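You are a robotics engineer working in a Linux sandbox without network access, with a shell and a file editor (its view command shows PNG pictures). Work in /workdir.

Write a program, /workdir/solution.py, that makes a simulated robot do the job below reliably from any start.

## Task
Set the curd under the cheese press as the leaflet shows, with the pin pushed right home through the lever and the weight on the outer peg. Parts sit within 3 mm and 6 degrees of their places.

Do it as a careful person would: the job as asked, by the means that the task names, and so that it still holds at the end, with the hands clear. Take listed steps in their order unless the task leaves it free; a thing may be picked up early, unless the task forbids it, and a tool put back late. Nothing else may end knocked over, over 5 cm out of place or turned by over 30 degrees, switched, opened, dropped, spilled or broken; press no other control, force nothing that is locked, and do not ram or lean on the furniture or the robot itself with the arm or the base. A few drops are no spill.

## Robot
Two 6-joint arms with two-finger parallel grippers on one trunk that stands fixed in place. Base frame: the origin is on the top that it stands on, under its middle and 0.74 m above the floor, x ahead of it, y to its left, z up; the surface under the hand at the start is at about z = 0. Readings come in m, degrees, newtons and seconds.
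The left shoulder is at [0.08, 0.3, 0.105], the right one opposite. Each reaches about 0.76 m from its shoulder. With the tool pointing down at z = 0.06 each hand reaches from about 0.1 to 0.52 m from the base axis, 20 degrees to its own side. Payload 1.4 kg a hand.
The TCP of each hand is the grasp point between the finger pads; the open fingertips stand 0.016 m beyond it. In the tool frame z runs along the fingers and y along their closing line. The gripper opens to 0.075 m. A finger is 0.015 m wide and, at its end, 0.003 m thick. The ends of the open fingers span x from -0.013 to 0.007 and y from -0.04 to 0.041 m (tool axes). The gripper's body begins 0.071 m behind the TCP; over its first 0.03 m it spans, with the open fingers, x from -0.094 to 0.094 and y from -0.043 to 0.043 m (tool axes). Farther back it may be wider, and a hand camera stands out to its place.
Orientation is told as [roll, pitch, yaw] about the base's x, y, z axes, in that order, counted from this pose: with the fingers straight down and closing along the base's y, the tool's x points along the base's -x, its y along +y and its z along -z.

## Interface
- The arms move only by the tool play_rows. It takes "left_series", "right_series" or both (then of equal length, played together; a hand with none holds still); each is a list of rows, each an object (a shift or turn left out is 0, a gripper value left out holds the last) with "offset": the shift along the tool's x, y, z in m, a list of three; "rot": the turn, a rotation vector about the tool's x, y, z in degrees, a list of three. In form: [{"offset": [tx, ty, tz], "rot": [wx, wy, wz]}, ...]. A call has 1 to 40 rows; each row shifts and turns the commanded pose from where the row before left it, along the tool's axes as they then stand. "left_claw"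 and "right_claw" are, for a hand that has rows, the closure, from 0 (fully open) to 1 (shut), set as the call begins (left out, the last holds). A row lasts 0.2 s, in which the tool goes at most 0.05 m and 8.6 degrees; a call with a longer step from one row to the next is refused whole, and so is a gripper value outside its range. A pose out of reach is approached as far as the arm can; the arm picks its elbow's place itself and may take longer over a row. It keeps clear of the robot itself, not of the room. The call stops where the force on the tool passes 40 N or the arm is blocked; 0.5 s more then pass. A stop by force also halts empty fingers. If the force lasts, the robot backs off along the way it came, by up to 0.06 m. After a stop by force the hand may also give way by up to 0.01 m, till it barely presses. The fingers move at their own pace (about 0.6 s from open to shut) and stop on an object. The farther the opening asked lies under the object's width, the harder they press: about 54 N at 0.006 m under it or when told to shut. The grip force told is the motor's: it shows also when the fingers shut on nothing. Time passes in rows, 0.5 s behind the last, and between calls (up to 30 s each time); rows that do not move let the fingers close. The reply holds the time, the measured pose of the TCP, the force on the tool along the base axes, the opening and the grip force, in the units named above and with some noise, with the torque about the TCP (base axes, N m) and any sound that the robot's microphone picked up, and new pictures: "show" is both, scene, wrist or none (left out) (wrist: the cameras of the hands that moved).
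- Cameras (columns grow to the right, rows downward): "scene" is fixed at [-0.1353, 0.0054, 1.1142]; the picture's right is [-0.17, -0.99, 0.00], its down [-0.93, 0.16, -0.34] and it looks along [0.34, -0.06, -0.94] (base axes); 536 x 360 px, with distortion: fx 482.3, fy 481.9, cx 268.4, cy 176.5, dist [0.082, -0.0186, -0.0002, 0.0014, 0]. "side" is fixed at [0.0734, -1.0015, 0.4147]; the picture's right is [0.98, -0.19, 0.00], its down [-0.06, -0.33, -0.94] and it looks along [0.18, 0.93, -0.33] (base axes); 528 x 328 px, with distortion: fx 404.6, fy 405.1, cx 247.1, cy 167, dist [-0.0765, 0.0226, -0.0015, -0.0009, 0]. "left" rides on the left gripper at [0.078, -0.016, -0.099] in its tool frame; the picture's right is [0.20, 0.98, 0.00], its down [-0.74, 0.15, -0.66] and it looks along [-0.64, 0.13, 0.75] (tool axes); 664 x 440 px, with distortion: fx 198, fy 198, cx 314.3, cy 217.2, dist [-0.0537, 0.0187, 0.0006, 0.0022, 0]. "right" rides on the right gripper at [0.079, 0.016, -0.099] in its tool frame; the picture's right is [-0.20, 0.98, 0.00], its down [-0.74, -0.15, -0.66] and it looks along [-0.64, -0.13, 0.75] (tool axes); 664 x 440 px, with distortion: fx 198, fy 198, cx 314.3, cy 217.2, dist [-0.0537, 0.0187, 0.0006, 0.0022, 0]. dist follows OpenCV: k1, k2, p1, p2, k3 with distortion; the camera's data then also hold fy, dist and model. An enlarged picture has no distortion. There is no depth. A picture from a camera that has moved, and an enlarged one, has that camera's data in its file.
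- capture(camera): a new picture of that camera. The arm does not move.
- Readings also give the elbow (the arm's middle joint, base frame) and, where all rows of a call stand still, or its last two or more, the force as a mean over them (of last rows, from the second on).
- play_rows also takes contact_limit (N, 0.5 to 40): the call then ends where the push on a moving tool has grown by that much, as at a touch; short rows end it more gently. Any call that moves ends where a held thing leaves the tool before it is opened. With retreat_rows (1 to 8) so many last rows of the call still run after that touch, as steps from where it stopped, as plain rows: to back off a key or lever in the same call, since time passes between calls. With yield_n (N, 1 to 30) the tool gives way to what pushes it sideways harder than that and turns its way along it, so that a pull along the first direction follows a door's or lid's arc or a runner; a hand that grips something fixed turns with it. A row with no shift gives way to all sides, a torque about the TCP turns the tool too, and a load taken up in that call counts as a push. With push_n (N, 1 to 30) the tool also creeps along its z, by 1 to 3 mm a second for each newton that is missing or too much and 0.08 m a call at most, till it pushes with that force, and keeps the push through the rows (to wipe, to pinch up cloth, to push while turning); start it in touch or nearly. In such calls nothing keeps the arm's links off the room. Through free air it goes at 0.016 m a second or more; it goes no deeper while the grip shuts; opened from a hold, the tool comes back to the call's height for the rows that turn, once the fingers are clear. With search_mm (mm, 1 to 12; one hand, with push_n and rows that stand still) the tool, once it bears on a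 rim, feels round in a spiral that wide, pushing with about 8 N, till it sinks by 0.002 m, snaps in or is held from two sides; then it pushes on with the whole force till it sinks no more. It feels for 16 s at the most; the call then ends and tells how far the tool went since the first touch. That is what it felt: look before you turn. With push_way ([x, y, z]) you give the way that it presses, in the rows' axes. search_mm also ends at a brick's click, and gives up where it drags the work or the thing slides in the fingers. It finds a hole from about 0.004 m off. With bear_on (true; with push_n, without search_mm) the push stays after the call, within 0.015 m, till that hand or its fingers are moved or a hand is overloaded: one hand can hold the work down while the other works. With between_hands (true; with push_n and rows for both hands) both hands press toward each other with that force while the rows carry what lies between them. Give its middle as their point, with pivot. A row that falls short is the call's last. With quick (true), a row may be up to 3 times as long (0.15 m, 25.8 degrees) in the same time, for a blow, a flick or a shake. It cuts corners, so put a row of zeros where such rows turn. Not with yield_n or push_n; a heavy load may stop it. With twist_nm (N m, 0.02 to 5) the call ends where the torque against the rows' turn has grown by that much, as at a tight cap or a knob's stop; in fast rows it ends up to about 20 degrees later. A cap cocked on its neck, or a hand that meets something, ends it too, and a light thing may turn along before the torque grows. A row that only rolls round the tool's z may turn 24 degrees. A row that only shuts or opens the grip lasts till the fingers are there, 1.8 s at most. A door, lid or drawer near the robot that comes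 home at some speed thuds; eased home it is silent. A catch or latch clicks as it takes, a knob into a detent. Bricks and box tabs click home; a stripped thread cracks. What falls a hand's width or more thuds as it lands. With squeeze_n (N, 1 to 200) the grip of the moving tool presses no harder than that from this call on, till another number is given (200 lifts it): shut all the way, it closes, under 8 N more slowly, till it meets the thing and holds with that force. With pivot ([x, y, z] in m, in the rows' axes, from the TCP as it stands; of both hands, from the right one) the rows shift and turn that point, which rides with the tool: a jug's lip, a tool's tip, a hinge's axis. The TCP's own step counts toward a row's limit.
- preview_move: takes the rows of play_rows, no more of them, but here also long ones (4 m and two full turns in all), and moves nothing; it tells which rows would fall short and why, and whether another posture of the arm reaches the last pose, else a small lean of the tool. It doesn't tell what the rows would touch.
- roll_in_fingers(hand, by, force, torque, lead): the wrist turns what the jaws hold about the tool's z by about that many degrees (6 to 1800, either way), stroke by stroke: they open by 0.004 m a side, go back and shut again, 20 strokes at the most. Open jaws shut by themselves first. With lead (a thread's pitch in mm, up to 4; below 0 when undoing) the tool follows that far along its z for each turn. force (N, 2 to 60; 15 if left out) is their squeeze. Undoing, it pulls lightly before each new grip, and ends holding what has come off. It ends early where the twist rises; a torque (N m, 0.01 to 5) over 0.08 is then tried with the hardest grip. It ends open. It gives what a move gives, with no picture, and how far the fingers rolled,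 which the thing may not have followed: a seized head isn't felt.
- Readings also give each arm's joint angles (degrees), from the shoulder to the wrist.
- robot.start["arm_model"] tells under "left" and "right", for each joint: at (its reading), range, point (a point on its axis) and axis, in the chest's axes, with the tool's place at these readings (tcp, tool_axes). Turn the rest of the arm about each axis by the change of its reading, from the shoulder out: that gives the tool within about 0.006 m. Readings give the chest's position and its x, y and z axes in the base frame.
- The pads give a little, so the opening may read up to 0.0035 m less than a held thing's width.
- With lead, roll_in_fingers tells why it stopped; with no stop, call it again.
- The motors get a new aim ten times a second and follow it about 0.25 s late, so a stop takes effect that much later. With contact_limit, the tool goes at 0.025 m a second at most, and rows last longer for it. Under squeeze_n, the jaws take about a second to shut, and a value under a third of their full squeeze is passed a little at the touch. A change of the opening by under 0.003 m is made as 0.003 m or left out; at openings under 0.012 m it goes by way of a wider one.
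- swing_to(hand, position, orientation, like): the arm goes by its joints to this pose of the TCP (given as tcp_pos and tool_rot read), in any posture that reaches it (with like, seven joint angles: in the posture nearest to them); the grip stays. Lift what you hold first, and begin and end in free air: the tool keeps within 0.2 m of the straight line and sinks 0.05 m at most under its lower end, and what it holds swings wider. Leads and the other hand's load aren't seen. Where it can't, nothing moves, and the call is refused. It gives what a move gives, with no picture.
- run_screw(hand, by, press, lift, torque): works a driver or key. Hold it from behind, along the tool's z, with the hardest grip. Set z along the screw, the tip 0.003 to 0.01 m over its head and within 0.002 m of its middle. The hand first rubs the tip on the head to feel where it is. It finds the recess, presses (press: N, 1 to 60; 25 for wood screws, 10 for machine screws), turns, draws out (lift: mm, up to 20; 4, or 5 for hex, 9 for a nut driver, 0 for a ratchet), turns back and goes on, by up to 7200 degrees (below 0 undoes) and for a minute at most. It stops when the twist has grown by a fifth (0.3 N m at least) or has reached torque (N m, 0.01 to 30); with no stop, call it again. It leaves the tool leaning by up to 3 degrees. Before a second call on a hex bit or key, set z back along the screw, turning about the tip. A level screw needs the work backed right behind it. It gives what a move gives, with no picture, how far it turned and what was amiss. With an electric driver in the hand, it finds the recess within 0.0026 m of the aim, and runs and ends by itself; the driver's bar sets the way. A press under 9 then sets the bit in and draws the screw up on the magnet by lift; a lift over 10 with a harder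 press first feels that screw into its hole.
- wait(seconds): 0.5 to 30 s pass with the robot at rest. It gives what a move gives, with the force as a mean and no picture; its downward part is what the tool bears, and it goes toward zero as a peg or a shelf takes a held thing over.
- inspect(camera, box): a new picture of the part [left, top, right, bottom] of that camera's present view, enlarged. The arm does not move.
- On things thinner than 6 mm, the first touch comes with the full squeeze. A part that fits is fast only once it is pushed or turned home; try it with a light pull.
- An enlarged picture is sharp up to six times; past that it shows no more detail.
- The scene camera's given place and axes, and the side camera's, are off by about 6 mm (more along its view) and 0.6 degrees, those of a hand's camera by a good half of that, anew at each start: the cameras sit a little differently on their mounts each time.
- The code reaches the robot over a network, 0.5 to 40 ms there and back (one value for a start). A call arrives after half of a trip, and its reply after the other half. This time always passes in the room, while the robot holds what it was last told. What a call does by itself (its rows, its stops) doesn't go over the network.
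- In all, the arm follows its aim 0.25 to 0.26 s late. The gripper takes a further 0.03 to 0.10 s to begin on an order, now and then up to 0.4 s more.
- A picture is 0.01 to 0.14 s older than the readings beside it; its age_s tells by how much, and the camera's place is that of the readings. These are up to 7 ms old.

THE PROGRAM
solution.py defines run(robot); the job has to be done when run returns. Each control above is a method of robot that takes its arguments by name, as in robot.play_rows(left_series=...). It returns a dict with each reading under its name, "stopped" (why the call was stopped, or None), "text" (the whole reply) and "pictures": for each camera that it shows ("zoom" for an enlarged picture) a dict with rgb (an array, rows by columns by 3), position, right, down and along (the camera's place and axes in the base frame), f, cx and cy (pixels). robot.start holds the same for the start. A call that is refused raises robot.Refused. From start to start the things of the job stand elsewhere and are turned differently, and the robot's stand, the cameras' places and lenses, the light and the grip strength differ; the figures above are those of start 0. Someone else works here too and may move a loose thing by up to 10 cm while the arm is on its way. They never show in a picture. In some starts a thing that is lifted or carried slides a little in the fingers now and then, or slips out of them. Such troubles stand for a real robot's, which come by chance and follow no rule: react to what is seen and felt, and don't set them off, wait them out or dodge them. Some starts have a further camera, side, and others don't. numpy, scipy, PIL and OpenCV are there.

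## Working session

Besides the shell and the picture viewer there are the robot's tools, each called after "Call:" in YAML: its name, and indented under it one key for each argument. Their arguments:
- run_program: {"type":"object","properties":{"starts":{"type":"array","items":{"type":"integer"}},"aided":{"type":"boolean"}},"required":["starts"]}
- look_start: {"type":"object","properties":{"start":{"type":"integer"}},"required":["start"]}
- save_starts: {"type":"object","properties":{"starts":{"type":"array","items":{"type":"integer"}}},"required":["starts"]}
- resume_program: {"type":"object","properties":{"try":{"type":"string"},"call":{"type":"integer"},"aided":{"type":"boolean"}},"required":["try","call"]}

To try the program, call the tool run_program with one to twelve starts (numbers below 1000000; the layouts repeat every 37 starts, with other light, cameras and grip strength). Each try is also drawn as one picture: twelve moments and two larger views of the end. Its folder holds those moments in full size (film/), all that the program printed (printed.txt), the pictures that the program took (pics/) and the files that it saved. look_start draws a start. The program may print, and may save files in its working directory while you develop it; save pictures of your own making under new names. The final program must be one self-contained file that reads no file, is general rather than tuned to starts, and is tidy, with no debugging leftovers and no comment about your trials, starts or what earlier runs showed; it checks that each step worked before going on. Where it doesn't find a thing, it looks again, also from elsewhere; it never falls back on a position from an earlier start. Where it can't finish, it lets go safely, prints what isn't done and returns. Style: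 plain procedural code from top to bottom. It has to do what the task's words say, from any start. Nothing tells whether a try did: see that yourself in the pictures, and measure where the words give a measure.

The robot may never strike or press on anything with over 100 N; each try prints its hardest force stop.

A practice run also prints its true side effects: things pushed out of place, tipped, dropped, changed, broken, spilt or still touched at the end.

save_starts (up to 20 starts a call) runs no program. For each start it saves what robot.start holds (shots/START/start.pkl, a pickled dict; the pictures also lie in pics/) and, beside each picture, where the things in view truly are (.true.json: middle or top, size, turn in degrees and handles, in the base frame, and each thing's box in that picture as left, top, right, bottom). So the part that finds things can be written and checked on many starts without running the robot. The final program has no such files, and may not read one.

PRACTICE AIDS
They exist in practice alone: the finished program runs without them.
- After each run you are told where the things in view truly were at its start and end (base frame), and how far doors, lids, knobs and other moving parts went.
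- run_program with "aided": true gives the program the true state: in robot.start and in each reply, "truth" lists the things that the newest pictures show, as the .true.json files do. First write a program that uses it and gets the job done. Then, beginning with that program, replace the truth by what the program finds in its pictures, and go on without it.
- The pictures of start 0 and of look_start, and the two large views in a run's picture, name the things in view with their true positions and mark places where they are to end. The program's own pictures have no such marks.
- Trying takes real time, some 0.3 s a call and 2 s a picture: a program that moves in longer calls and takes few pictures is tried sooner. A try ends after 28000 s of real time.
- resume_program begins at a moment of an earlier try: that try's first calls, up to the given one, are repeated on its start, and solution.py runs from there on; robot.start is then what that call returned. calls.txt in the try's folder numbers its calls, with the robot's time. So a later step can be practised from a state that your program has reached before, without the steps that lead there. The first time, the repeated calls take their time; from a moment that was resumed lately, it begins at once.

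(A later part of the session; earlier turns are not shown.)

```bash
cd /workdir; cat src/f_search.py src/g_survey.py
```

```text
# ---------------------------------------------------------------- finding things in a view

# Ranges of brightness, red over green and green over blue, as logarithms relative to the bare table.
COLOURS = {"wood": ((-1.6, 0.14, 0.14), (0.6, 0.42, 0.5)), "brass": ((-1.5, 0.05, 0.45), (0.8, 0.5, 1.8)),
           "orange": ((-1, 0.35, 0.42), (0.4, 0.6, 0.8)), "red": ((-1.5, 0.5, -0.25), (0.4, 2, 0.3)),
           "cream": ((0, -0.1, 0.03), (1.4, 0.1, 0.16)), "white": ((0.15, -0.14, -0.14), (1.4, 0.08, 0.08)),
           "grey": ((-2.5, -0.1, -0.12), (1.2, 0.12, 0.1)), "black": ((-3, -0.12, -0.14), (-0.25, 0.12, 0.08))}
TABLE, PLACE_STEP = np.array([(-0.02, -0.95), (0.7, 0.95)]), 0.0035
ANY_WAY, FACING = np.arange(0, 360, 20) * DEG, np.arange(-110, -69, 20) * DEG


def lying(name, rot=np.eye(4), lift=0.0, spins=(0,)):
    """Poses of a thing, turned so and resting at that height, with its first solid over the origin."""
    key = (rot @ BODIES[name]["solids"][0]["at"])[:3, 3]
    rest = shift((-key[0], -key[1], lift - carry(rot, BODIES[name]["skin"])[:, 2].min())) @ rot
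    return [turn(2, spin) @ rest for spin in spins]


USUAL_LIES = {name: lying(name) for name in ("dish", "mould", "follower", "rod", "weight", "slate")}
USUAL_LIES.update({name: lying(name, spins=FACING) for name in ("press", "leaflet", "cheeses")})
USUAL_LIES.update({name: lying(name, spins=ANY_WAY) for name in ("lever rest", "pin rest")})
USUAL_LIES["rod rest"] = lying("rod rest", spins=ANY_WAY[:5])
USUAL_LIES["curd"] = lying("curd") + lying("curd", lift=7 * MM) + lying("curd", turn(1, 13 * DEG), spins=ANY_WAY[::3])
USUAL_LIES["pin"] = lying("pin", turn(1, 90 * DEG), spins=ANY_WAY)
USUAL_LIES["lever"] = lying("lever", lift=14 * MM, spins=ANY_WAY)
ODD_LIES = {
    "dish": lying("dish", turn(1, 11 * DEG), spins=ANY_WAY[::2]),
    "mould": lying("mould", turn(1, 90 * DEG), spins=ANY_WAY[:9]),
    "curd": lying("curd", turn(1, 90 * DEG), spins=ANY_WAY[:9]),
    "follower": lying("follower", DOWN) + sum([lying("follower", turn(1, tilt * DEG), spins=ANY_WAY) for tilt in (20, 90, 120)], []),
    "rod": lying("rod", DOWN) + lying("rod", lift=6 * MM) + lying("rod", turn(1, 83 * DEG), spins=ANY_WAY),
    "lever": sum([lying("lever", turn(*how), spins=ANY_WAY)
                  for how in ((0, 0), (0, 70 * DEG), (0, -70 * DEG), (0, 90 * DEG), (0, -90 * DEG), (1, 5 * DEG), (1, -5 * DEG))], []),
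    "pin": lying("pin") + lying("pin", turn(1, 98 * DEG), spins=ANY_WAY) + lying("pin", turn(1, 90 * DEG), 13 * MM, ANY_WAY),
    "weight": lying("weight", DOWN) + lying("weight", turn(1, 90 * DEG), spins=ANY_WAY),
}
LEANING_LIES = {name: sum([lying(name, turn(1, tilt * DEG), spins=ANY_WAY if tilt % 180 else [0]) for tilt in range(0, most + 1, 10)], [])
                for name, most in dict(dish=50, mould=90, curd=90, follower=180, rod=180, pin=150, weight=180).items()}
LEANING_LIES["lever"] = sum([lying("lever", turn(1, pitch) @ turn(0, roll), spins=ANY_WAY)
                             for pitch, roll in grid(span(8, 4), span(70, 35)) * DEG], [])
FOUND, SURE = 0.38, 0.55


def table_colour(view, others):
    height, width = view["rgb"].shape[:2]
    pixel = grid(np.linspace(5, width - 5, 30), np.linspace(5, height - 5, 20))
    eye, rays = view["at"][:3, 3], rays_through(view, pixel)
    points = eye - rays * eye[2] / np.minimum(rays[:, 2:], -1e-3)
    bare = in_picture(view, pixel) & (abs(points[:, :2] - (0.3, 0)) < (0.4, 0.65)).all(1) & in_sight(eye, points, others + view["hiders"])
    return np.median(sample(view["log"], pixel[bare] if bare.sum() > 10 else pixel), axis=0)


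def toned(view, reference):
    """The view with its colours told relative to the bare table's."""
    tone = cv2.GaussianBlur(view["log"], (0, 0), 1.2)
    tone -= reference
    return dict(view, tone=cv2.transform(tone, np.array([[1 / 3, 1 / 3, 1 / 3], [1, -1, 0], [0, 1, -1]])))


def colour_mask(view, colour):
    if colour not in view["cache"]:
        view["cache"][colour] = cv2.inRange(view["tone"], *COLOURS[colour])
    return view["cache"][colour]


def colour_match(view, shape, frame, others):
    """The share of a shape's visible surface that has its colours, and the share of the shape that is in view."""
    eye, skin, others = view["at"][:3, 3], carry(frame, shape["skin"]), others + view["hiders"]
    corners = pixels(view, skin)
    shown = in_picture(view, corners) & in_sight(eye, skin + 2 * MM * unit(eye - skin), others)
    pixel = grid(*np.linspace(corners.min(0).clip(0), np.minimum(corners.max(0), view["rgb"].shape[1::-1]), 36).T)
    rays = rays_through(view, pixel)
    depths = np.array([ray_depth(solid, eye, rays, 0.5 * MM) for solid in placed(shape["solids"], frame)])
    hit = np.isfinite(depths.min(0)) & in_picture(view, pixel)
    hit[hit] = in_sight(eye, eye + rays[hit] * (depths.min(0)[hit, None] - 2 * MM), others)
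    right = np.concatenate([sample(colour_mask(view, solid["colour"]), pixel[hit & (depths.argmin(0) == k)])
                            for k, solid in enumerate(shape["solids"]) if solid["colour"]])
    return right.sum() / 255 / max(len(right), 1), shown.mean()


def scan(view, shape, seed, frames, others, blur):
    """How well the shape's edges match the view at each of the poses near the seed."""
    points, _, normal, weight = outline(view, shape, seed, others)
    if len(points) < 8:
        return np.zeros(len(frames))
    few = np.linspace(0, len(points) - 1, min(len(points), 70)).round().astype(int)
    sizes, local, total = pixel_sizes(view, points[few]), carry(inverse(seed), points), np.zeros(len(frames))
    for size in np.unique(sizes):
        band = few[sizes == size]
        for batch in batches(len(frames), 1000):
            total[batch] += edge_match(view, pixels(view, carry(frames[batch], local[band])), normal[band], blur / size) @ weight[band]
    return total / max(weight[few].sum(), 20)


def spun(shape, seed, places, step, half_turn):
    """The seed pose with its first solid moved to each of the places, and spun a little about it."""
    key = (seed @ shape["solids"][0]["at"])[:3, 3]
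    reach = np.linalg.norm((carry(seed, shape["skin"]) - key)[:, :2], axis=1).max()
    spins = turn(2, span(half_turn, 1.5 * step / reach)) @ shift(-key) @ seed
    return (shift(places)[:, None] @ spins).reshape(-1, 4, 4)


def depths_over(solids, places, height, way, inset=0.0):
    """How far it is to the nearest solid, straight up or down from this height over each place."""
    starts, depths = np.pad(places, ((0, 0), (0, 1)), constant_values=height), np.full(len(places), np.inf)
    for solid in solids:
        near = np.linalg.norm(places - solid["at"][:2, 3], axis=1) < solid["size"] - inset
        depths[near] = np.minimum(depths[near], ray_depth(solid, starts[near], way, inset) - inset)
    return depths


def relief(solids):
    """The height of the things on the table, as an image with a pixel for each step of the search."""
    columns, rows = np.ceil((TABLE[1] - TABLE[0]) / PLACE_STEP).astype(int)
    places = grid(range(rows), range(columns))[:, ::-1] * PLACE_STEP + TABLE[0]
    return (0.12 - depths_over(solids, places, 0.12, -Z, -MM)).clip(0).reshape(rows, columns).astype(np.float32)


def height_at(ground, places):
    return sample(ground, (places - TABLE[0]) / PLACE_STEP)


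def perches(name, lie, places, ground):
    """The places, with heights, at which a part that lies so is borne at both its ends."""
    skin = carry(lie, BODIES[name]["skin"])
    below = grid(*[np.arange(low, high, PLACE_STEP) for low, high in zip(skin.min(0)[:2], skin.max(0)[:2])])
    underside = depths_over(placed(BODIES[name]["solids"], lie), below, 0, Z)
    ahead = (below - middle_of(name, lie)[:2]) @ (lie[:3, 0] if name == "lever" else np.cross(lie[:3, 1], Z))[:2]
    lifts = []
    for half in (ahead > 0, ahead <= 0):
        half &= np.isfinite(underside)
        lifts.append(np.concatenate([(height_at(ground, some[:, None] + below[half]) - underside[half]).max(1)
                                     for some in np.array_split(places, 1 + len(places) // 2000)]))
    lift = np.maximum(*lifts)
    return np.c_[places, lift][(abs(lifts[0] - lifts[1]) < 4 * MM) & (lift < 0.1)]


def backdrop(view, points, others):
    """A discount for points that show against a known thing, whose edges may deceive."""
    eye = view["at"][:3, 3]
    behind = eye + (points - eye) * (eye[2] - MM) / np.maximum(eye[2] - points[:, 2:], 0.02)
    return np.where(in_sight(eye, behind, others + view["hiders"]), 1, 0.7)


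def candidates(view, name, lies, places, others, step, ground):
    """The best-matching poses, spread over the places, where the thing's colour shows."""
    shape, eye = BODIES[name], view["at"][:3, 3]
    key_solid = shape["solids"][0]
    mask = cv2.blur(colour_mask(view, key_solid["colour"]), (9, 9))
    found, free = [], {}
    for lie in lies:
        height = round((lie @ key_solid["at"])[2, 3], 3)
        if height not in free or ground is not None:
            keys = height * Z + (np.pad(places, ((0, 0), (0, 1))) if ground is None else perches(name, lie, places, ground))
            keys = keys[(sample(mask, pixels(view, keys)) > 100) & in_picture(view, pixels(view, keys))]
            keys = keys[in_sight(eye, keys, others + view["hiders"], -2 * MM)]
            free[height] = keys, backdrop(view, keys, others)
        keys, discount = free[height]
        patches = keys // (0.2 * eye[2]) @ (1, 100, 10000)
        for patch in np.unique(patches):
            here = patches == patch
            seed = shift(np.r_[keys[here, :2].mean(0), keys[here, 2].max() - height]) @ lie
            frames = spun(shape, seed, keys[here], step, 9 * DEG * (len(lies) > 1))
            scores = scan(view, shape, seed, frames, others, 0.7 * step).reshape(here.sum(), -1) * discount[here, None]
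            found.append((scores.max(), frames[scores.argmax()].copy()))
    found.sort(key=lambda item: -item[0])
    return [frame for _, frame in found[:40 + len(lies) // 4] if not overlaps(name, frame, others)][:8 + len(lies) // 8]


def merit(view, name, frame, others, share):
    """How sure it is that the thing lies so, from 0 to 1."""
    shape = BODIES[name]
    colours, shown = colour_match(view, shape, frame, others)
    edges = scan(view, shape, frame, frame[None], others, MM)[0]
    discount = backdrop(view, carry(frame, shape["skin"]), others).mean()
    return (share + max(edges, 0)) / 2 * min(1, 0.2 + 1.3 * colours) * min(1, 0.3 + 0.9 * shown) * discount


def overlaps(name, frame, others):
    """Whether a thing would be partly inside another."""
    skin = carry(frame, BODIES[name]["skin"])
    near = [solid for solid in others if distance_to(solid, frame[:3, 3]) < 2 * BODIES[name]["size"]]
    depth = np.min([distance_to(solid, skin) for solid in near] + [np.ones(len(skin))], axis=0)
    return depth.min() < -6 * MM or (depth < -0.5 * MM).mean() > 0.15


def search(view, name, lies, places, others, step=PLACE_STEP, ground=None):
    """Search for a thing that lies in one of these ways at one of the places, on the table or the given ground.

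    Gives the best find's merit and pose.
    """
    shape, best, leeway = BODIES[name], (0, None), 1 if ground is None else 2.5
    for frame in candidates(view, name, lies, places, others, step, ground):
        key = (frame @ shape["solids"][0]["at"])[:3, 3]
        around = span(2 * step, step / 3)
        frames = spun(shape, frame, key + grid(around, around, [0]), step / 3, 2 * step / shape["size"])
        frame = frames[scan(view, shape, frame, frames, others, step / 4).argmax()]
        prior = frame, spread(np.array([5, 5, 1.5 * leeway]) * MM, np.array([2 * leeway, 2 * leeway, 5]) * DEG)
        frame, _, share = fit_pose(shape, frame, view, others, prior, (2, 1.5, 1) + (1, 1) * (ground is not None))
        best = max(best, (merit(view, name, frame, others, share), frame), key=lambda item: item[0])
    return best


def search_any_way(view, name, places, others):
    """Search for a thing as it usually lies; failing that, as it may lie after a fall, and then on other things or against them."""
    best = search(view, name, USUAL_LIES[name], places, others)
    if name in ODD_LIES and best[0] < SURE:
        worth, frame = search(view, name, ODD_LIES[name], places, others)
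        best = max(best, (0.9 * worth, frame), key=lambda find: find[0])
    if name in ODD_LIES and best[0] < 0.5:
        ground, mask = relief(others), colour_mask(view, BODIES[name]["solids"][0]["colour"])
        uneven = height_at(cv2.dilate(ground, np.ones((1 + 2 * int(BODIES[name]["size"] / PLACE_STEP),) * 2)), places) > 0
        coloured = np.any([sample(mask, pixels(view, np.pad(places, ((0, 0), (0, 1))) + z * Z))
                           for z in np.arange(0.01, 0.12, 0.01)], axis=0)
        worth, frame = search(view, name, LEANING_LIES[name], places[uneven & coloured], others, ground=ground)
        say("  leaning", name, round(best[0], 2), round(0.9 * worth, 2))  #dbg
        best = max(best, (0.9 * worth, frame), key=lambda find: find[0])
    return best


def refit(view, name, frame, others):
    """Fit a thing anew that is about where it was thought to be. Gives its merit, its pose and the share of its edges found."""
    shape, tilts = BODIES[name], span(1, 1) * 4 * MM / BODIES[name]["size"]
    turns = grid([0], span(6, 2) * DEG, span(4, 2) * DEG) if name == "lever" else grid(tilts, tilts, [0])
    turned = frame @ shift(shape["middle"]) @ twist(np.pad(turns, ((0, 0), (3, 0)))) @ shift(-shape["middle"])
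    starts, fits = [frame], []
    for height in span(0.014, 0.007):
        frames = shift(grid(span(0.012, 0.002), span(0.012, 0.002), [height]))[:, None] @ turned
        above = carry(turned, shape["skin"])[..., 2].min(1) + height > -5 * MM
        if above.any():
            scores = scan(view, shape, frame, frames[:, above].reshape(-1, 4, 4), others, 1.5 * MM).reshape(len(frames), -1)
            starts.append(frames[:, above].reshape(-1, 4, 4)[(scores - 0.2 * abs(turns[above]).sum(1)).argmax()])
    for start in starts:
        prior = start, spread_at(start, start @ shift(shape["middle"]), spread((4 * MM, 4 * MM, 3 * MM), 3 * DEG))
        fitted, _, share = fit_pose(shape, start, view, others, prior, (4, 3, 2, 1.5, 1, 0.7))
        fits.append((merit(view, name, fitted, others, share) * (1 if start is frame else 0.95), fitted, share))
    return max(fits, key=lambda fit: fit[0])


# ---------------------------------------------------------------- the scene camera

SEARCH_ORDER = ("leaflet", "cheeses", "dish", "curd", "lever", "follower", "pin", "slate", "weight", "mould",
                "pin rest", "rod rest", "lever rest", "rod")
# The room that the arms may use, about the press.
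WALLS = [block((450, -900, 0), (650, 900, 900)), block((-700, 680, 0), (650, 900, 900)), block((-700, -950, 0), (650, -750, 900))]


def robot_solids(cell):
    return TRUNK + [solid for arm in cell["arms"].values() for solid in arm_solids(arm)]


def table_places(step, middle=0.0, half=1.0):
    """Places all over the table, or over a stretch of it round about some y."""
    places = grid(*[np.arange(low, high, step) for low, high in TABLE.T])
    return places[abs(places[:, 1] - middle) < half]


def work_places(cell, step):
    return table_places(step, cell["things"]["press"][1, 3], 0.66)


def scene_view(cell):
    """The table as the scene camera shows it, joined from enlarged pictures."""
    robot, picture = cell["robot"], cell["robot"].start["pictures"]["scene"]
    view = make_view(picture, cell["scene"], [])
    pixel = pixels(view, np.pad(table_places(0.02), ((0, 0), (0, 1))))
    pixel = pixel[in_picture(view, pixel)]
    size = np.array(picture["rgb"].shape[1::-1])
    tile = size * 1.1 * MM / pixel_sizes(view, 0.3 * X)
    low, high = pixel.min(0), pixel.max(0)
    counts = np.ceil((high - low) / tile / 0.95).astype(int)
    tiles = []
    for corner in grid(*[np.linspace(low[k], high[k] - tile[k], counts[k]) for k in (0, 1)]):
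        if ((pixel > corner) & (pixel < corner + tile)).all(1).sum() > 3:
            box = np.r_[corner - 4, corner + tile + 4].clip(0, np.tile(size, 2)).round().astype(int).tolist()
            tiles.append(robot.inspect(camera="scene", box=box)["pictures"]["zoom"])
    view = plan_view(tiles, cell["scene"], robot_solids(cell))
    return toned(view, table_colour(view, thing_solids(cell)))


def levelled(frame):
    """The pose set upright on the table."""
    return shift(frame[:3, 3] * (1, 1, 0)) @ turn(2, np.arctan2(frame[1, 0], frame[0, 0]))


def tidy_pose(name, frame):
    """A turned part's pose with its y axis level, and quite upright if it nearly is."""
    if name == "lever" or name not in ODD_LIES:
        return frame
    axis, middle = frame[:3, 2], BODIES[name]["middle"]
    if abs(axis[2]) > np.cos(3 * DEG):
        axis = Z * np.sign(axis[2])
    rot = turn(2, np.arctan2(axis[1], axis[0])) @ turn(1, np.arccos(axis[2]))
    return shift(middle_of(name, frame)) @ rot @ shift(-middle)


def find_press(cell, view):
    """Find the press, and correct the scene camera so that the press stands level and the arms' feet are where they belong."""
    worth, press = search(view, "press", USUAL_LIES["press"], table_places(0.008, half=0.65), [], 0.008)
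    if worth < 0.25:
        raise Trouble("the press is not to be seen")
    prior = press, spread((0.01, 0.01, 0.015), np.array([0.7, 0.7, 3]) * DEG)
    press = fit_pose(BODIES["press"], press, view, [], prior, (4, 3, 2, 2, 1, 1))[0]
    mend = levelled(press) @ inverse(press)
    level = dict(view, at=mend @ view["at"], hiders=MAST + [solid for arm in cell["arms"].values() for solid in arm_solids(arm)])
    nudges = grid(span(0.045, 0.002), span(0.045, 0.002), [0], [0], [0], span(1.2 * DEG, 0.3 * DEG))
    feet = twist(nudges[(scan(level, FEET, np.eye(4), twist(nudges), [], 2 * MM) - 150 * nudges[:, 5] ** 2).argmax()])
    feet, _, share = fit_pose(FEET, feet, level, [], (feet, spread((0.01, 0.01, 1e-5), (1e-5, 1e-5, 0.3 * DEG))), (3, 2, 1))
    say("feet", np.round(untwist(feet) * UNITS, 1), round(share, 2))  #dbg
    if share > 0.4:
        mend = inverse(feet) @ mend
    view["at"], cell["scene"] = mend @ view["at"], mend @ cell["scene"]
    cell["things"]["press"] = levelled(mend @ press)
    cell["walls"] = placed(WALLS, shift(cell["things"]["press"][:3, 3]))


def credible(cell, name):
    """The merit that a find needs, which rises with each place where the thing was sought in vain."""
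    return min(FOUND + 0.06 * len(cell["empty"].get(name, [])), SURE)


def find_things(cell, view, names):
    """Find these things anew; doubtful finds yield to sure ones. One that does not show is taken to be hidden where it was."""
    before, doubtful = {name: cell["things"].pop(name) for name in names if name in cell["things"]}, {}
    for name in names:
        places = work_places(cell, PLACE_STEP)
        for empty in cell["empty"].get(name, []):
            places = places[np.linalg.norm(places - empty[:2], axis=1) > 0.02]
        worth, frame = search_any_way(view, name, places, thing_solids(cell))
        cell.setdefault("worth", {})[name] = worth  #dbg
        if worth > credible(cell, name):
            (cell["things"] if worth > SURE else doubtful)[name] = tidy_pose(name, frame)
    for name, frame in doubtful.items():
        if not overlaps(name, frame, thing_solids(cell)):
            cell["things"][name] = frame
    for name, frame in before.items():
        cell["things"].setdefault(name, frame)


def survey(cell):
    """Lean both arms back, and find all that is not yet in the press."""
    for arm in cell["arms"].values():
        park(cell, arm)
    view = scene_view(cell)
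    if "press" not in cell["things"]:
        find_press(cell, view)
    find_things(cell, view, [name for name in SEARCH_ORDER if name not in cell["fitted"]])
    say("survey", {k: round(float(v), 2) for k, v in cell["worth"].items()})  #dbg
    snap("survey", view, cell["things"])  #dbg
```

```bash
cd /workdir; cat src/h_hand.py
```

```text
# ---------------------------------------------------------------- the hands' cameras

CLEAR_RAY = unit(np.array([0, -0.4, 1]))


def ready_arms(cell):
    return [arm for arm in cell["arms"].values() if arm["calibrated"]]


def hand_view(cell, arm, points):
    """A picture from a hand's camera, enlarged so that it just shows the points."""
    lens, at = cell["robot"].start["pictures"][arm["hand"]], tool_pose(arm) @ camera_mount(arm)
    local = carry(inverse(at), points)
    flat = (local[:, :2] / np.maximum(local[:, 2:], 0.02)).clip(-1.8, 1.8)
    matrix = np.array([[lens["f"], 0, lens["cx"]], [0, lens["f"], lens["cy"]], [0, 0, 1]])
    size = np.array(lens["rgb"].shape[1::-1])
    pixel = cv2.projectPoints(np.pad(flat, ((0, 0), (0, 1)), constant_values=1), 0 * X, 0 * X, matrix, np.array(lens["dist"]))[0]
    pixel = pixel[:, 0].clip(0, size)
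    half = size / 2 * np.clip(((np.ptp(pixel, axis=0) + 16) / size).max(), 1 / 6, 1)
    middle = ((pixel.min(0) + pixel.max(0)) / 2).clip(half, size - half)
    box = np.r_[middle - half, middle + half].round().astype(int).tolist()
    picture = cell["robot"].inspect(camera=arm["hand"], box=box)["pictures"]["zoom"]
    hiders = TRUNK + list(COLUMNS.values()) + placed(gripper_solids(max(arm["gap"], 0)), tool_pose(arm))
    view = make_view(picture, at, hiders)
    if not arm["calibrated"]:
        arm["tones"].append(table_colour(view, thing_solids(cell)))
    return toned(view, np.median(arm["tones"], axis=0))


def surroundings(name, frame, margin):
    """Points that take in a thing with a margin round it."""
    return (carry(frame, BODIES[name]["skin"])[:, None] + margin * np.vstack([np.eye(3), -np.eye(3)])).reshape(-1, 3)


def visible_others(cell, arm, name):
    held = placed(BODIES[arm["held"]]["solids"], tool_pose(arm) @ arm["grip"]) if arm["held"] not in (None, name) else []
    return thing_solids(cell, [name]) + held


def camera_spread(view, frame, along, about):
    """Covariance of a thing's apparent pose, from that of the camera."""
    return spread_at(frame, view["at"], spread(along, about))


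def sight_press(cell, arm, view, roughly):
    """Where the press appears to be in a hand's view, what the view tells of that, and the share of its edges found."""
    shape, press, others = BODIES["press"], cell["things"]["press"], visible_others(cell, arm, "press")
    if not roughly:
        prior = press, camera_spread(view, press, 1.2 * MM, 0.3 * DEG)
        return fit_pose(shape, press, view, others, prior, (4, 2.5, 1.5, 1, 1))
    turns = np.pad(grid(span(8, 0.7), span(8, 0.7), span(7.5, 1.5)) * DEG, ((0, 0), (3, 0)))
    frames = view["at"] @ twist(turns) @ inverse(view["at"]) @ press
    frame = frames[scan(view, shape, press, frames, [], 3 * MM).argmax()]
    prior = frame, camera_spread(view, frame, 15 * MM, 3 * DEG)
    return fit_pose(shape, frame, view, [], prior, (10, 7, 5, 3, 2, 1.5, 1, 1))


def fit_errors(arm, press):
    """The arm's errors that best explain all its sightings of the press."""
    q, seen, weights = [np.array(column) for column in zip(*arm["sightings"])]

    def misfits(scaled):
        trial = dict(arm, errors=USUAL_ERRORS + scaled * ERROR_SPREAD, load=0)
        gaps = gap_between(press, true_frames(trial, q)[-1] @ camera_mount(trial) @ seen)
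        return np.r_[(weights @ gaps[..., None]).ravel(), scaled]

    best = least_squares(misfits, (arm["errors"] - USUAL_ERRORS) / ERROR_SPREAD, loss="soft_l1", f_scale=2, max_nfev=15)
    arm["errors"] = USUAL_ERRORS + best.x * ERROR_SPREAD
    say("  misfit", np.round(np.linalg.norm(best.fun[:-24].reshape(-1, 6), axis=1), 1))  #dbg


def lookouts(cell, arm, point, near, far):
    """Free postures in which the hand's camera has the point in clear view."""
    toward = np.arctan2(*(point - SHOULDER[arm["hand"]])[1::-1])
    q = cell["dice"].uniform([-55, -25, 35, 105, -45, -85], [55, 70, 145, 180, 45, 85], (30000, 6)) * DEG + (toward, 0, 0, 0, 0, 0)
    q[:, 3] -= q[:, 1] + q[:, 2]
    q = q[joint_room(arm, q) > 8 * DEG]
    cameras = true_frames(arm, q)[-1] @ camera_mount(arm)
    local = carry(inverse(cameras), [point])[:, 0]
    distance = np.linalg.norm(local, axis=1)
    good = (unit(local) @ CLEAR_RAY > 0.95) & (distance > near) & (distance < far) & (cameras[:, 2, 3] - point[2] > 0.5 * distance)
    q = q[good][:300]
    return q[clearance(arm, q, obstacles(cell, arm)) > (0.03 if arm["calibrated"] else 0.055)]


def viewpoints(cell, arm, name, frame):
    """Two postures, unlike each other, from which the hand's camera sees a part well."""
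    middle, near = middle_of(name, frame), 0.12 + 0.6 * BODIES[name]["size"]
    options = lookouts(cell, arm, middle, near, near + 0.12)[:60]
    eyes = (true_frames(arm, options)[-1] @ camera_mount(arm))[:, :3, 3]
    shown = np.array([in_sight(eye, carry(frame, BODIES[name]["skin"]), thing_solids(cell, [name])).mean() for eye in eyes])
    end_on = (unit(eyes - middle) @ frame[:3, :3]) ** 2 @ ((0.9, 0, 0.4) if name == "lever" else (0, 0, 0.7))
    worth = shown * (1 - end_on) / (1 + 0.5 * joint_distance(options, arm["q"]))
    for _ in range(min(2, len(options))):
        best = worth.argmax()
        yield options[best]
        worth *= np.where(np.linalg.norm(eyes - eyes[best], axis=1) < 0.08, 0.3, 1)


def calibrate(cell, arm):
    """Look at the press from postures as unlike each other as can be, and fit the arm's errors to what is seen."""
    press = cell["things"]["press"]
    middle = press[:3, 3] + 0.05 * Z
    options = lookouts(cell, arm, middle, 0.2, max(0.36, 0.75 * np.linalg.norm(middle - SHOULDER[arm["hand"]])))
    visited = [np.r_[np.median(options[:, 0]), READY[1:]]]
    for _ in range(14):
        unlike = np.linalg.norm((options[:, None] - visited) * (1.3, 1, 1, 1.3, 1.3, 0.8), axis=2).min(1)
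        goal = options[unlike.argmin() if len(visited) == 1 else unlike.argmax()]
        visited.append(goal)
        travel(cell, arm, goal)
        view = hand_view(cell, arm, surroundings("press", press, 0.04 if len(arm["sightings"]) < 3 else 0.015))
        frame, told, share = sight_press(cell, arm, view, True)
        say("calibrate", arm["hand"], np.degrees(arm["q"]).round(), np.round(gap_between(press, frame) * UNITS, 1), round(share, 2))  #dbg
        snap("cal", view, {"press": frame}, q=arm["q"])  #dbg
        if share > 0.5:
            doubt = np.linalg.inv(told + np.eye(6)) + camera_spread(view, frame, 0.3 * MM, 0.08 * DEG)
            arm["sightings"].append((arm["q"], inverse(view["at"]) @ frame, np.linalg.inv(np.linalg.cholesky(doubt))))
            fit_errors(arm, press)
        if len(arm["sightings"]) == 9:
            break
    if len(arm["sightings"]) < 4:
        raise Trouble(f"the {arm['hand']} hand's camera does not make out the press")
    arm["calibrated"] = True
    say("errors", np.round(arm["errors"] * np.r_[[1 / DEG] * 12, UNITS, UNITS], 2))  #dbg


def within_reach(places):
    return places[np.min([np.linalg.norm(places - SHOULDER[hand][:2], axis=1) for hand in HANDS], axis=0) < 0.66]


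def search_near(cell, arm, name, point, radius):
    """Search the hand's view for a part round about a point. Gives the best find's merit and pose."""
    others = visible_others(cell, arm, name)
    view = hand_view(cell, arm, point + grid([-radius, 0, radius], [-radius, 0, radius], [0, 0.04]))
    places = within_reach(work_places(cell, PLACE_STEP))
    worth, frame = search_any_way(view, name, places[np.linalg.norm(places - point[:2], axis=1) < 1.15 * radius], others)
    say("search near", name, round(worth, 2))  #dbg
    snap("wide_" + name, view, {name: frame})  #dbg
    return worth, frame


def look_again(cell, arm, name):
    """Update a loose part's pose with the hand's camera, looking round about if it has been moved. Tells if it was still there."""
    frame = cell["things"][name]
    middle = middle_of(name, frame)
    view = hand_view(cell, arm, surroundings(name, frame, 0.02))
    worth, found, _ = refit(view, name, frame, visible_others(cell, arm, name))
    say("look", name, round(worth, 2), np.round(gap_between(frame, found) * UNITS, 1), np.round(carry(found, [BODIES[name]["middle"]])[0] * 1000, 1))  #dbg
    snap("look_" + name, view, {name: found})  #dbg
    rival, elsewhere = search_near(cell, arm, name, middle * (1, 1, 0), 0.1 + BODIES[name]["size"]) if worth < SURE else (0, None)
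    close_by = rival > FOUND and np.linalg.norm(middle_of(name, elsewhere) - middle) < 0.03
    if worth < FOUND and not close_by:
        cell["empty"].setdefault(name, []).append((frame @ BODIES[name]["solids"][0]["at"])[:3, 3])
        if rival < credible(cell, name):
            del cell["things"][name]
            cell["lost at"] = middle * (1, 1, 0)
            raise Trouble(f"the {name} is not where it was")
    there = worth >= FOUND and (rival < worth + 0.05 or (rival < SURE and not close_by))
    cell["things"][name] = tidy_pose(name, found if there else elsewhere)
    return there


def look_around(cell, name):
    """Search for a part with the hands' cameras, beginning where the scene camera does not see the table."""
    places = np.pad(within_reach(work_places(cell, 0.02)), ((0, 0), (0, 1)), constant_values=0.015)
    hiders = robot_solids(cell) + thing_solids(cell)
    view = make_view(cell["robot"].start["pictures"]["scene"], cell["scene"], [])
    wanted = np.where(in_sight(cell["scene"][:3, 3], places, hiders) & in_picture(view, pixels(view, places)), 1.0, 5.0)
    wanted *= np.min([distance_to(solid, places) for solid in hiders], axis=0) > 0
    wanted *= 1 + 20 * np.exp(-(np.linalg.norm(places - cell["lost at"], axis=1) / 0.15) ** 2)
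    near = np.linalg.norm(places[::3, None] - places, axis=2) < 0.15
    found = 0, None
    for _ in range(20):
        best = (near @ wanted).argmax()
        point = places[3 * best] * (1, 1, 0)
        arm = min(ready_arms(cell), key=lambda arm: abs(np.linalg.norm(point - SHOULDER[arm["hand"]]) - 0.33))
        make_way(cell, arm)
        options = lookouts(cell, arm, point, 0.22, 0.38)
        wanted[near[best]] *= 0.3
        if len(options):
            travel(cell, arm, options[0])
            found = max(found, search_near(cell, arm, name, point, 0.17), key=lambda find: find[0])
            if found[0] > credible(cell, name):
                break
            wanted[near[best] & in_sight((tool_pose(arm) @ camera_mount(arm))[:3, 3], places, thing_solids(cell) + TRUNK)] *= 0.1
    if found[0] < FOUND:
        raise Trouble(f"the {name} is nowhere to be seen")
    cell["things"][name] = tidy_pose(name, found[1])


def fit_held(view, shape, start, pads, others, doubt):
    """Fit a held part, which can slide and swing about the pads. Gives how well it fits, and its pose."""
    frame, _, share = fit_pose(shape, start, view, others, (start, spread_at(start, pads, doubt)), (3, 2, 1.5, 1, 0.7, 0.5))
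    colours, shown = colour_match(view, shape, frame, others)
    return share * min(1, 0.5 + colours) * min(1, 0.4 + 1.5 * shown), frame


def measure_grip(cell, arm):
    """Find how the held part sits in the fingers, where it may have slid or swung. Tells if it was made out."""
    name, tool = arm["held"], tool_pose(arm)
    if not holding(arm):
        raise Trouble(f"the {name} is no longer held as it should be")
    if by_corners(name, arm["width"]) and arm["gap"] < 22.3 * MM:  # it has rolled flat between the pads
        arm.update(grip=arm["grip"] @ turn(0, -np.arctan(arm["grip"][1, 1] / arm["grip"][1, 2])), width=22 * MM)
    shape, guess, others = BODIES[name], tool @ arm["grip"], thing_solids(cell)
    if name == "curd":
        shape = squeezed_curd(arm["grip"][1, :3], (arm["gap"] + 0.8 * MM) / arm["width"])
    pads, loose = tool @ PADS, by_peg(name, arm["width"])
    about = np.array([3 if arm["width"] < 10 * MM else 1, 4, 3 if loose else 1])
    doubt = spread(np.array([3, 1.5, 3]) * MM, about * DEG, tool[:3, :3])
    view = hand_view(cell, arm, surroundings(name, guess, 0.01))
    if loose:
        guess = fit_pose(shape, guess, view, others, (guess, spread_at(guess, pads, doubt)), (12, 8, 6, 4))[0]
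    worth, frame = fit_held(view, shape, guess, pads, others, doubt)
    snap("grip_" + name, view, dict(cell["things"], **{name: frame}), tool=tool, gap=arm["gap"], guess=guess, width=arm["width"], name=name)  #dbg
    first = worth  #dbg
    for slide, swings, lead in ((0.01, [0], 0.05), (0.03, span(80, 20), 0.15)):
        if worth > 0.75:
            break
        if slide > 0.01:
            view = hand_view(cell, arm, surroundings(name, guess, slide))
            worth = fit_held(view, shape, frame, pads, others, doubt / 25)[0]
        slips = grid(span(slide, 0.002), [0], span(slide, 0.002), [0], span(11 * DEG, 1.5 * MM / shape["size"]), [0])
        rivals = []
        for swing in swings:
            seed = pads @ turn(1, swing * DEG) @ inverse(pads) @ guess
            frames = pads @ twist(slips) @ inverse(pads) @ seed
            scores = scan(view, shape, seed, frames, others, 1.2 * MM) - np.linalg.norm(slips * (3, 0, 3, 0, 0.2, 0), axis=1)
            rivals.append(fit_held(view, shape, frames[scores.argmax()], pads, others, doubt))
        rival = max(rivals, key=lambda fit: fit[0])
        if rival[0] > worth + lead:
            worth, frame = rival
        snap("gripw_" + name, view, dict(cell["things"], **{name: rival[1]}), tool=tool, gap=arm["gap"], guess=guess, width=arm["width"], name=name) if slide > 0.01 else 0  #dbg
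    say("grip", name, round(first, 2), round(worth, 2), np.round(untwist(inverse(pads) @ frame @ inverse(guess) @ pads) * UNITS, 1), arm["gap"])  #dbg
    if worth > 0.35:
        arm["grip"] = inverse(tool) @ frame
    return worth > 0.35


def press_offset(cell, arm):
    """How the press appears displaced to this arm as it now stands, and the covariance of that."""
    press = cell["things"]["press"]
    view = hand_view(cell, arm, surroundings("press", press, 0.005))
    seen, told, _ = sight_press(cell, arm, view, False)
    say("press", round(_, 2), np.round(gap_between(press, seen) * UNITS, 1))  #dbg
    snap("press", view, {"press": seen}, q=arm["q"])  #dbg
    doubt = np.linalg.inv(told + np.linalg.inv(camera_spread(view, press, 1.2 * MM, 0.3 * DEG)))
    return seen @ inverse(press), doubt + camera_spread(view, press, 0.2 * MM, 0.05 * DEG)


def view_on_press(cell, arm, name, offset):
    """A close view of a thing on the press, its expected pose in that view, and what may hide it."""
    frame = offset @ cell["things"][name]
    view = hand_view(cell, arm, surroundings(name, frame, 0.012))
    others = placed(thing_solids(cell, [name]), offset) + visible_others(dict(cell, things={}), arm, name)
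    return view, frame, others


def sight_host(cell, arm, name, offset, doubt):
    """Where a thing that is to take the next part appears to this arm, given how the press appears to it."""
    if name == "press":
        return offset @ cell["things"][name]
    view, frame, others = view_on_press(cell, arm, name, offset)
    along, about = ((0.6, 0.6, 0.5), (0.4, 0.25, 1.5)) if name == "lever" else ((0.7, 0.7, 0.3), 0.3)
    doubt = spread_at(frame, cell["things"]["press"], doubt) + spread(np.array(along) * MM, np.array(about) * DEG, frame[:3, :3])
    shape, reaches = BODIES[name], (3, 2, 1.5, 1, 0.7)
    found, _, share = fit_pose(shape, frame, view, others, (frame, doubt), (6, 5, 4) * (name == "lever") + reaches)
    if name == "lever":  # it may have swung in the fork
        frames = frame @ twist(np.pad(grid(span(2, 0.25), span(4, 0.25)) * DEG, ((0, 0), (4, 0))))
        start = frames[scan(view, shape, frame, frames, others, 1.5 * MM).argmax()]
        rival, _, rival_share = fit_pose(shape, start, view, others, (start, doubt), reaches)
        say("  swung", round(share, 2), round(rival_share, 2), np.round(gap_between(frame, rival) * UNITS, 1))  #dbg
        if rival_share > share + 0.1:
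            found, share = rival, rival_share
    say("host", name, round(share, 2), np.round(gap_between(frame, found) * UNITS, 1))  #dbg
    snap("host_" + name, view, {name: found})  #dbg
    if share < 0.3:
        cell["upset"] = True
        raise Trouble(f"the {name} is no longer in its place")
    # The play in the stack's joints is used to keep it over the middle of the press.
    inward = ((offset @ cell["things"]["press"])[:3, 3] - found[:3, 3]) * (1, 1, 0) * (name != "lever")
    return shift(unit(inward) * min(np.linalg.norm(inward), 0.7 * MM)) @ found


def fit_in_mould(view, seat, others):
    """Fit the curd within the little play that the mould leaves it. Gives its pose and the share of its edges found."""
    shape, frames = BODIES["curd"], shift(grid(span(2 * MM, MM), span(2 * MM, MM), [0])) @ seat
    starts = frames[np.argsort(-scan(view, shape, seat, frames, others, 0.5 * MM))[:3]]
    fits = [fit_pose(shape, start, view, others, (start, spread(MM, DEG)), (2, 1.5, 1, 0.7)) for start in starts]
    return max(fits, key=lambda fit: fit[2])[::2]


def sight_placed(cell, arm, name):
    """Update the pose of a part that should be in its seat, or forget it if it does not show there."""
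    offset, _ = press_offset(cell, arm)
    cell["things"][name] = seat_of(cell, name)
    view, frame, others = view_on_press(cell, arm, name, offset)
    if name == "curd":
        found, share = fit_in_mould(view, frame, others)
        shows = share > 0.5
    else:
        _, found, share = refit(view, name, frame, others)
        shows = share > 0.4 and colour_match(view, BODIES[name], found, others)[0] > 0.25
    say("placed", name, shows, np.round(share, 2), np.round(untwist(inverse(frame) @ found) * UNITS, 1))  #dbg
    snap("on_" + name, view, dict(cell["things"], **{name: found}), name=name, guess=frame)  #dbg
    cell["things"][name] = inverse(offset) @ found
    if not shows:
        del cell["things"][name]
```

```bash
cd /workdir; cat src/i_plan.py
```

```text
# ---------------------------------------------------------------- the parts, and how to hold them

def hold(merit, width, point, depth, ways=np.eye(4)):
    """Grips (tool poses in a part's frame) that close on a point of it, so far up the fingers, with any lean. In mm."""
    pad = np.array([1.25 - depth / 2, 0, 16 - depth]) * MM
    grips = (shift(np.array(point) * MM) @ ways).reshape(-1, 1, 4, 4) @ turn(1, np.arange(0, 360, 10) * DEG) @ shift(-pad)
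    return [(grip, width * MM, merit) for grip in grips.reshape(-1, 4, 4)]


def part(host, seat, entry, squeeze, mass, *holds):
    """A part goes into its seat on the host over the last stretch (entry, in mm) of its way there."""
    return dict(host=host, seat=seat, entry=entry * MM, squeeze=squeeze, mass=mass, holds=[np.array(c) for c in zip(*sum(holds, []))])


BY_ENDS = turn(0, 90 * DEG)
EITHER_WAY = turn(2, np.radians([0, 180]))
PARTS = {
    "dish": part("press", shift(20 * MM * Z), 6, 30, 0.1, hold(0, 3.5, (0, 48.7, 15), 7), hold(0, 3.5, (0, -48.7, 15), 7)),
    "mould": part("dish", shift(3.7 * MM * Z), 19, 25, 0.1, hold(0, 60, (0, 0, 52), 12), hold(-0.15, 60, (0, 0, 59), 7),
                  hold(-1, 3.5, (0, 28.5, 61), 8), hold(-1, 3.5, (0, -28.5, 61), 8)),
    "curd": part("mould", np.eye(4), 70, 4, 0.1, hold(0, 50.4, (0, 0, 41), 6), hold(-2, 48, (0, 0, 24), 4, BY_ENDS)),
    "follower": part("mould", shift(48 * MM * Z), 22, 30, 0.03, hold(0, 24, (0, 0, 29), 7), hold(-0.1, 24, (0, 0, 31), 4),
                     hold(-1.5, 52, (0, 0, 7), 4)),
    "rod": part("follower", shift(22 * MM * Z), 14, 30, 0.08, hold(0, 24, (0, 0, 41), 8), hold(-0.1, 24, (0, 0, 41), 5),
                hold(-0.7, 18, (0, 0, 24), 5), hold(-2, 44, (0, 0, 22), 5, BY_ENDS)),
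    "lever": part("press", shift(HINGE), 30, 50, 0.1,
                  *[hold(worth, 14, (x, 0, 0), 7, EITHER_WAY) for x, worth in ((60, -0.45), (80, -0.2), (100, 0), (120, -0.8))],
                  *[hold(-0.5, 22, (x, 0, 0), 3.5, BY_ENDS @ EITHER_WAY) for x in (45, 65, 120, 132)],
                  *[hold(-2.5, 25.5, (x, 0, 0), depth, turn(0, slant * DEG) @ EITHER_WAY)
                    for x in (65, 120) for slant, depth in ((56, 4.5), (68, 7), (112, 7), (124, 4.5))],
                  *[hold(worth, 8, (x, 0, z), depth, turn(2, 90 * DEG) @ EITHER_WAY)
                    for x, z, depth, worth in ((160, 23, 5, -0.7), (160, 25, 4, -1.4), (210, 23, 5, -2.2), (210, 25, 4, -3))]),
    "pin": part("press", shift(HINGE - 20.7 * MM * Y) @ turn(0, -np.pi / 2), 47, 60, 0.03, hold(0, 20, (0, 0, -12), 7),
                hold(-0.1, 20, (0, 0, -12), 4), hold(-0.7, 8, (0, 0, 12), 4), hold(-2, 67, (0, 0, 13.6), 6, BY_ENDS)),
    "weight": part("lever", shift((PEGS[1], 0, 14 * MM)), 16, 60, 0.5, hold(0, 45, (0, 0, 26), 14), hold(-0.2, 45, (0, 0, 30), 9),
                   hold(-2, 45, (0, 0, 22.5), 12, BY_ENDS)),
}
SPINS = {name: turn(2, np.arange(0, 1 if name == "lever" else 360, 15) * DEG) for name in PARTS}
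# Tool poses, in the pin's frame, at which the shut fingertips meet the back of its head.
PUSHES = shift(-20 * MM * Z) @ turn(1, span(60, 15) * DEG) @ shift(np.array([-1, 0, -16]) * MM)
HOVER = 12 * MM
# The lever goes in level or, where the hand cannot rise so high, with this share of its way made by rocking on the rod.
ROCKS = np.array([0, 0.4, 0.75])
ROD_TOP = shift((0.102, 0, -0.011))
# How the weight moves as the lever takes its load.
SAG = np.array([0.5 * MM, 0, -4.5 * MM, 0, 1.5 * DEG, 0])


def opening(width):
    return np.where(width < 10 * MM, 14.5 * MM, np.minimum(OPEN, width + 13 * MM))


def holding(arm):
    return 0.6 * arm["width"] < arm["gap"] < arm["width"] + 3.5 * MM


def by_peg(name, widths):
    """Which grips are on a peg of the lever. They bear it only while it is upright, and do not guide it well enough to fit it."""
    return (name == "lever") & (np.asarray(widths) < 10 * MM)


def by_corners(name, widths):
    """Which grips are across the corners of the lever's bar. It may roll in them, so they only serve to lay it elsewhere."""
    return (name == "lever") & (np.asarray(widths) > 24 * MM)


def on_side(frame):
    return frame[2, 2] < 0.7


def stood_up(frame, share=1.0):
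    """The lever's pose once it is rolled upright over its lower edge, or a share of the way there."""
    roll = np.arctan2(frame[2, 1], frame[2, 2])
    lower_edge = shift(np.array([0, -7 * np.sign(roll), -11]) * MM)
    return frame @ lower_edge @ turn(0, -share * roll) @ inverse(lower_edge)


def swung(angle):
    """The tool turned about its closing line through the pads."""
    return PADS @ turn(1, angle) @ inverse(PADS)


def held_grips(arm, swings=(0,)):
    return inverse(arm["grip"]) @ swung(swings), np.full(len(swings), arm["width"])


def seat_of(cell, name):
    return cell["things"][PARTS[name]["host"]] @ PARTS[name]["seat"]


def way_out(name, seat):
    """The direction in which a part leaves its seat."""
    return -seat[:3, 2] if name == "pin" else seat[:3, 2]


def backed_out(name, seat, stretch):
    """The poses that a part may have so far out of its seat."""
    if name == "lever":
        return seat @ shift(stretch * np.outer(1 - ROCKS, Z)) @ ROD_TOP @ turn(1, stretch * ROCKS / 0.087) @ inverse(ROD_TOP)
    return shift(stretch * way_out(name, seat)) @ seat @ SPINS[name]


def seat_error(name, seat, frame):
    """How far a part stands out of its seat, how far it is beside it, and its tilt."""
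    local = inverse(seat) @ frame
    tilt = np.linalg.norm(untwist(local)[3:]) if name == "lever" else np.arccos(min(local[2, 2], 1))
    return (frame[:3, 3] - seat[:3, 3]) @ way_out(name, seat), np.linalg.norm(local[:2, 3]), tilt


def rate_routes(cell, arm, name, routes, able, gaps):
    """How comfortable it is for the arm to pass through each route of tool poses (grips x spins); -inf if it cannot."""
    scores = np.full(able.shape, -np.inf)
    q = joints_for(arm, routes[able])
    room = joint_room(arm, q).min(-1)
    reached = room > -5 * DEG
    able[able] = reached
    if able.any():
        q, room, tools = q[reached], room[reached], routes[able][:, 0]
        other = cell["arms"][HANDS[arm["hand"] == "left"]]
        solids = TRUNK + cell["walls"] + arm_solids(dict(other, q=LEANING_BACK[-1])) + thing_solids(cell, [name])
        frames = true_frames(arm, q.reshape(-1, 6))
        pairs = finger_pair(np.repeat(gaps[able.nonzero()[0]], q.shape[1]))
        own = np.minimum(own_clearance(frames, pairs), own_clearance(frames, PALM_BALLS)) + 8 * MM
        rest = np.min([link_clearance(frames, solids), ball_clearance(frames[-1], PALM_BALLS, solids), own], axis=0)
        fingers, rest = [values.reshape(len(q), -1).min(1) for values in (ball_clearance(frames[-1], pairs, solids, 0.01), rest)]
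        ease = np.minimum(room / (15 * DEG), 1) + np.minimum(fingers / (5 * MM), 1) + np.minimum(rest / 0.025, 1)
        strain = abs(q[:, 0, 4:] * (0.15, 0.08)).sum(1) + 0.3 * abs(np.arccos(-tools[:, 2, 2].clip(-1, 1)) - 20 * DEG)
        strain += 3 * (np.linalg.norm(tools[:, :3, 3] - SHOULDER[arm["hand"]], axis=1) - 0.42).clip(0)
        for shunned, reach, cost in arm["shunned"]:
            strain += np.where(miss(tools, shunned) < reach, cost, 0)
        tight = (room < 4 * DEG) | (fingers < 0.8 * MM) | (rest < 7 * MM)
        scores[able] = np.where((fingers > -1.5 * MM) & (rest > 2 * MM), ease - strain - 2 * tight + 25 * room.clip(None, 0), -np.inf)
    return scores


def on_table_ratings(cell, arm, name, frame, grips, widths):
    """Ratings for taking a part from this pose or setting it down there, and the routes from there outward."""
    tools = frame @ SPINS[name] @ grips[:, None]
    routes = np.stack([tools, shift(0.04 * Z) @ tools, tools @ shift(-0.02 * Z), tools @ shift(-0.06 * Z)], 2)
    if name == "lever" and on_side(frame):
        routes[by_peg(name, widths), 0, 1] = stood_up(frame) @ grips[by_peg(name, widths)]
    slant = abs(tools[..., 2, 1])
    return rate_routes(cell, arm, name, routes, (tools[..., 2, 2] < -0.2) & (slant < 0.55), opening(widths)) - 1.5 * slant, routes


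def bearing(name, spot, widths):
    """Zero for the grips that can carry a part to a spot, else -inf."""
    return np.where(by_peg(name, widths) & (spot is not None and on_side(spot)), -np.inf, 0)


def held_back(name, grips):
    """How far above its seat the curd is let go, as the fingers do not fit into the mould."""
    if name != "curd":
        return np.zeros(len(grips))
    return PARTS[name]["entry"] + 4 * MM - carry(grips, FINGER_BALLS[:, :3])[..., 2].min(1)


def seat_ratings(cell, arm, name, grips, widths):
    """Ratings for putting a part into its seat, and the routes from there outward."""
    seat, entry, short = seat_of(cell, name), PARTS[name]["entry"], held_back(name, grips)
    rocks, retreat = (ROCKS, 0.02) if name == "lever" else (np.zeros(1), 0.045)
    lowest = shift(short[:, None, None] * Z) @ backed_out(name, seat, 3 * MM * (name == "pin")) @ grips[:, None]
    hover = backed_out(name, seat, entry + HOVER) @ grips[:, None]
    routes = np.stack([lowest, lowest @ shift(-retreat / 2 * Z), lowest @ shift(-retreat * Z),
                       shift(0.022 * np.outer(1 - rocks, Z)) @ hover, hover], 2)
    able = (lowest[..., 2, 2] < 0.3) & ((short < 0.75 * entry) & ~by_peg(name, widths) & ~by_corners(name, widths))[:, None]
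    ratings = rate_routes(cell, arm, name, routes, able, opening(widths)) - 0.8 * rocks
    if name == "pin":  # seen end on, the camera cannot tell how it points
        ratings -= 6 * (abs(unit(carry(grips, [MOUNT[arm["hand"]][:3, 3]]))[..., 2]) - 0.75).clip(0)
    return ratings, routes


def usable_holds(name):
    """The grips in which only the fingers' pads meet the part, with their widths and merits."""
    grips, widths, merits = PARTS[name]["holds"]
    solids, lifted = placed(BODIES[name]["solids"], shift(Z)), shift(Z) @ grips
    free = np.min([ball_clearance(lifted @ shift(-back * Z), balls, solids)
                   for back in (0, 0.02) for balls in (PALM_BALLS, finger_pair(opening(widths)))], axis=0) > 1.5 * MM
    near_lens = 0.06 - ball_clearance(lifted, PALM_BALLS[-2:] * (1, 1, 1, 0), solids)
    return grips[free], widths[free], (merits - 25 * near_lens)[free]


def best_agreed(cell, arm, ratings, routes):
    """The index of the best-rated route to which the robot agrees, or None. It becomes the arm's aim."""
    ratings = ratings.copy()
    stand_up(cell, arm)
    for _ in range(40):
        best = np.unravel_index(ratings.argmax(), ratings.shape)
        if ratings[best] == -np.inf:
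            break
        arm["aim"] = routes[best][0]
        if robot_agrees(cell, arm, routes[best][0]) and robot_agrees(cell, arm, routes[best][-1]):
            say("plan", arm["hand"], round(ratings[best], 2), best[0], np.degrees(joints_for(arm, arm["aim"])).round(), "vetoes", _)  #dbg
            return best
        arm["shunned"].append((arm["aim"], 16 * MM, np.inf))
        ratings[miss(routes[:, :, 0], arm["aim"]) < 16 * MM] = -np.inf
    return None


def plan_take(cell, arm, name, spot, looks):
    """The best route for taking a part in order to put it into its seat, or down at a spot, and the part's width there.

    With each look at the part, it keeps more to the route that it has.
    """
    grips, widths, merits = usable_holds(name)
    taking, routes = on_table_ratings(cell, arm, name, cell["things"][name], grips, widths)
    putting, _ = seat_ratings(cell, arm, name, grips, widths) if spot is None else on_table_ratings(cell, arm, name, spot, grips, widths)
    ratings = taking + (putting.max(1) + merits + bearing(name, spot, widths))[:, None]
    if looks:
        ratings -= np.minimum(30 * looks * miss(routes[:, :, 0], arm["aim"]), 0.7) + 0.3 * (widths != arm["width"])[:, None]
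    best = best_agreed(cell, arm, ratings, routes)
    if best is None:
        raise Trouble(f"the {name} cannot be taken as planned")
    return routes[best], widths[best[0]]


def free_spots(cell, name, lies, near):
    """Poses on the table in which a part would lie well clear of everything, roughly in order of their distance from a point."""
    places = cell["dice"].uniform((0.1, -0.45, 0), (0.5, 0.45, 0), (900, 3))
    places = places[np.argsort(np.linalg.norm(places - near, axis=1) + cell["dice"].uniform(0, 0.25, len(places)))]
    frames = shift(places) @ np.array(lies)[cell["dice"].integers(len(lies), size=len(places))]
    skin = carry(frames, BODIES[name]["skin"][::3])
    solids = TRUNK + BASES + cell["walls"] + thing_solids(cell, [name])
    return frames[np.min([distance_to(solid, skin).min(1) for solid in solids], axis=0) > 0.025]


def steady_lies(name):
    return USUAL_LIES[name] if name == "pin" else lying(name, spins=ANY_WAY if name == "lever" else [0])


def side_lies(name, frame):
    """Lies on its side, for a part that is not the right way up."""
    over = turn(0, np.sign(frame[2, 1]) * 85 * DEG) if name == "lever" else turn(1, (83 if name == "rod" else 90) * DEG)
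    return lying(name, over, spins=ANY_WAY) if on_side(frame) else []


def choose_move(cell, name, later):
    """The arm that is to take a part, and a spot to set it down at if it is better taken from there to its seat.

    Later is the cell as it will be at the part's turn.
    """
    grips, widths, merits = usable_holds(name)
    arms, frame = ready_arms(cell), cell["things"][name]

    def taking(state, at):
        return np.array([on_table_ratings(state, arm, name, at, grips, widths)[0].max(1) for arm in arms])

    seating = np.array([seat_ratings(later, arm, name, grips, widths)[0].max(1) for arm in arms]) + merits
    now = taking(cell, frame)
    direct = ((now if later is cell else taking(later, frame)) + seating).max(1)
    best = direct.max() + 1.5 + cell["relays"], arms[(direct - [0.3 * parked(arm) for arm in arms]).argmax()], None
    between = 0.22 * X + np.mean([SHOULDER[arms[ratings.max(1).argmax()]["hand"]] for ratings in (now, seating)], axis=0) * (1, 1, 0)
    righting = seating
    for lies, count, cost in ((steady_lies(name), 90, 0), (side_lies(name, frame), 40, 2)):
        if lies and best[0] < 5 - cost and now.max() > -np.inf:
            onward = righting
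            for tried, spot in enumerate(free_spots(later, name, lies, between)[:count]):
                there = taking(later, spot)
                first, second = (now + there + merits + bearing(name, spot, widths)).max(1), (there + onward).max()
                righting = np.maximum(righting, np.minimum(there + merits - 2, second))
                rating = min(first.max() + 0.5, max(second, -5 - 10 * np.linalg.norm(spot[:3, 3] - between))) - cost
                if rating > best[0]:
                    best = rating, arms[first.argmax()], spot
                if best[0] > 5.5 - 0.04 * tried:
                    break
    say("choose", name, direct.round(2), round(best[0], 2), best[1]["hand"], None if best[2] is None else np.round(untwist(best[2]) * UNITS))  #dbg
    return (None, None) if best[0] == -np.inf else best[1:]
```

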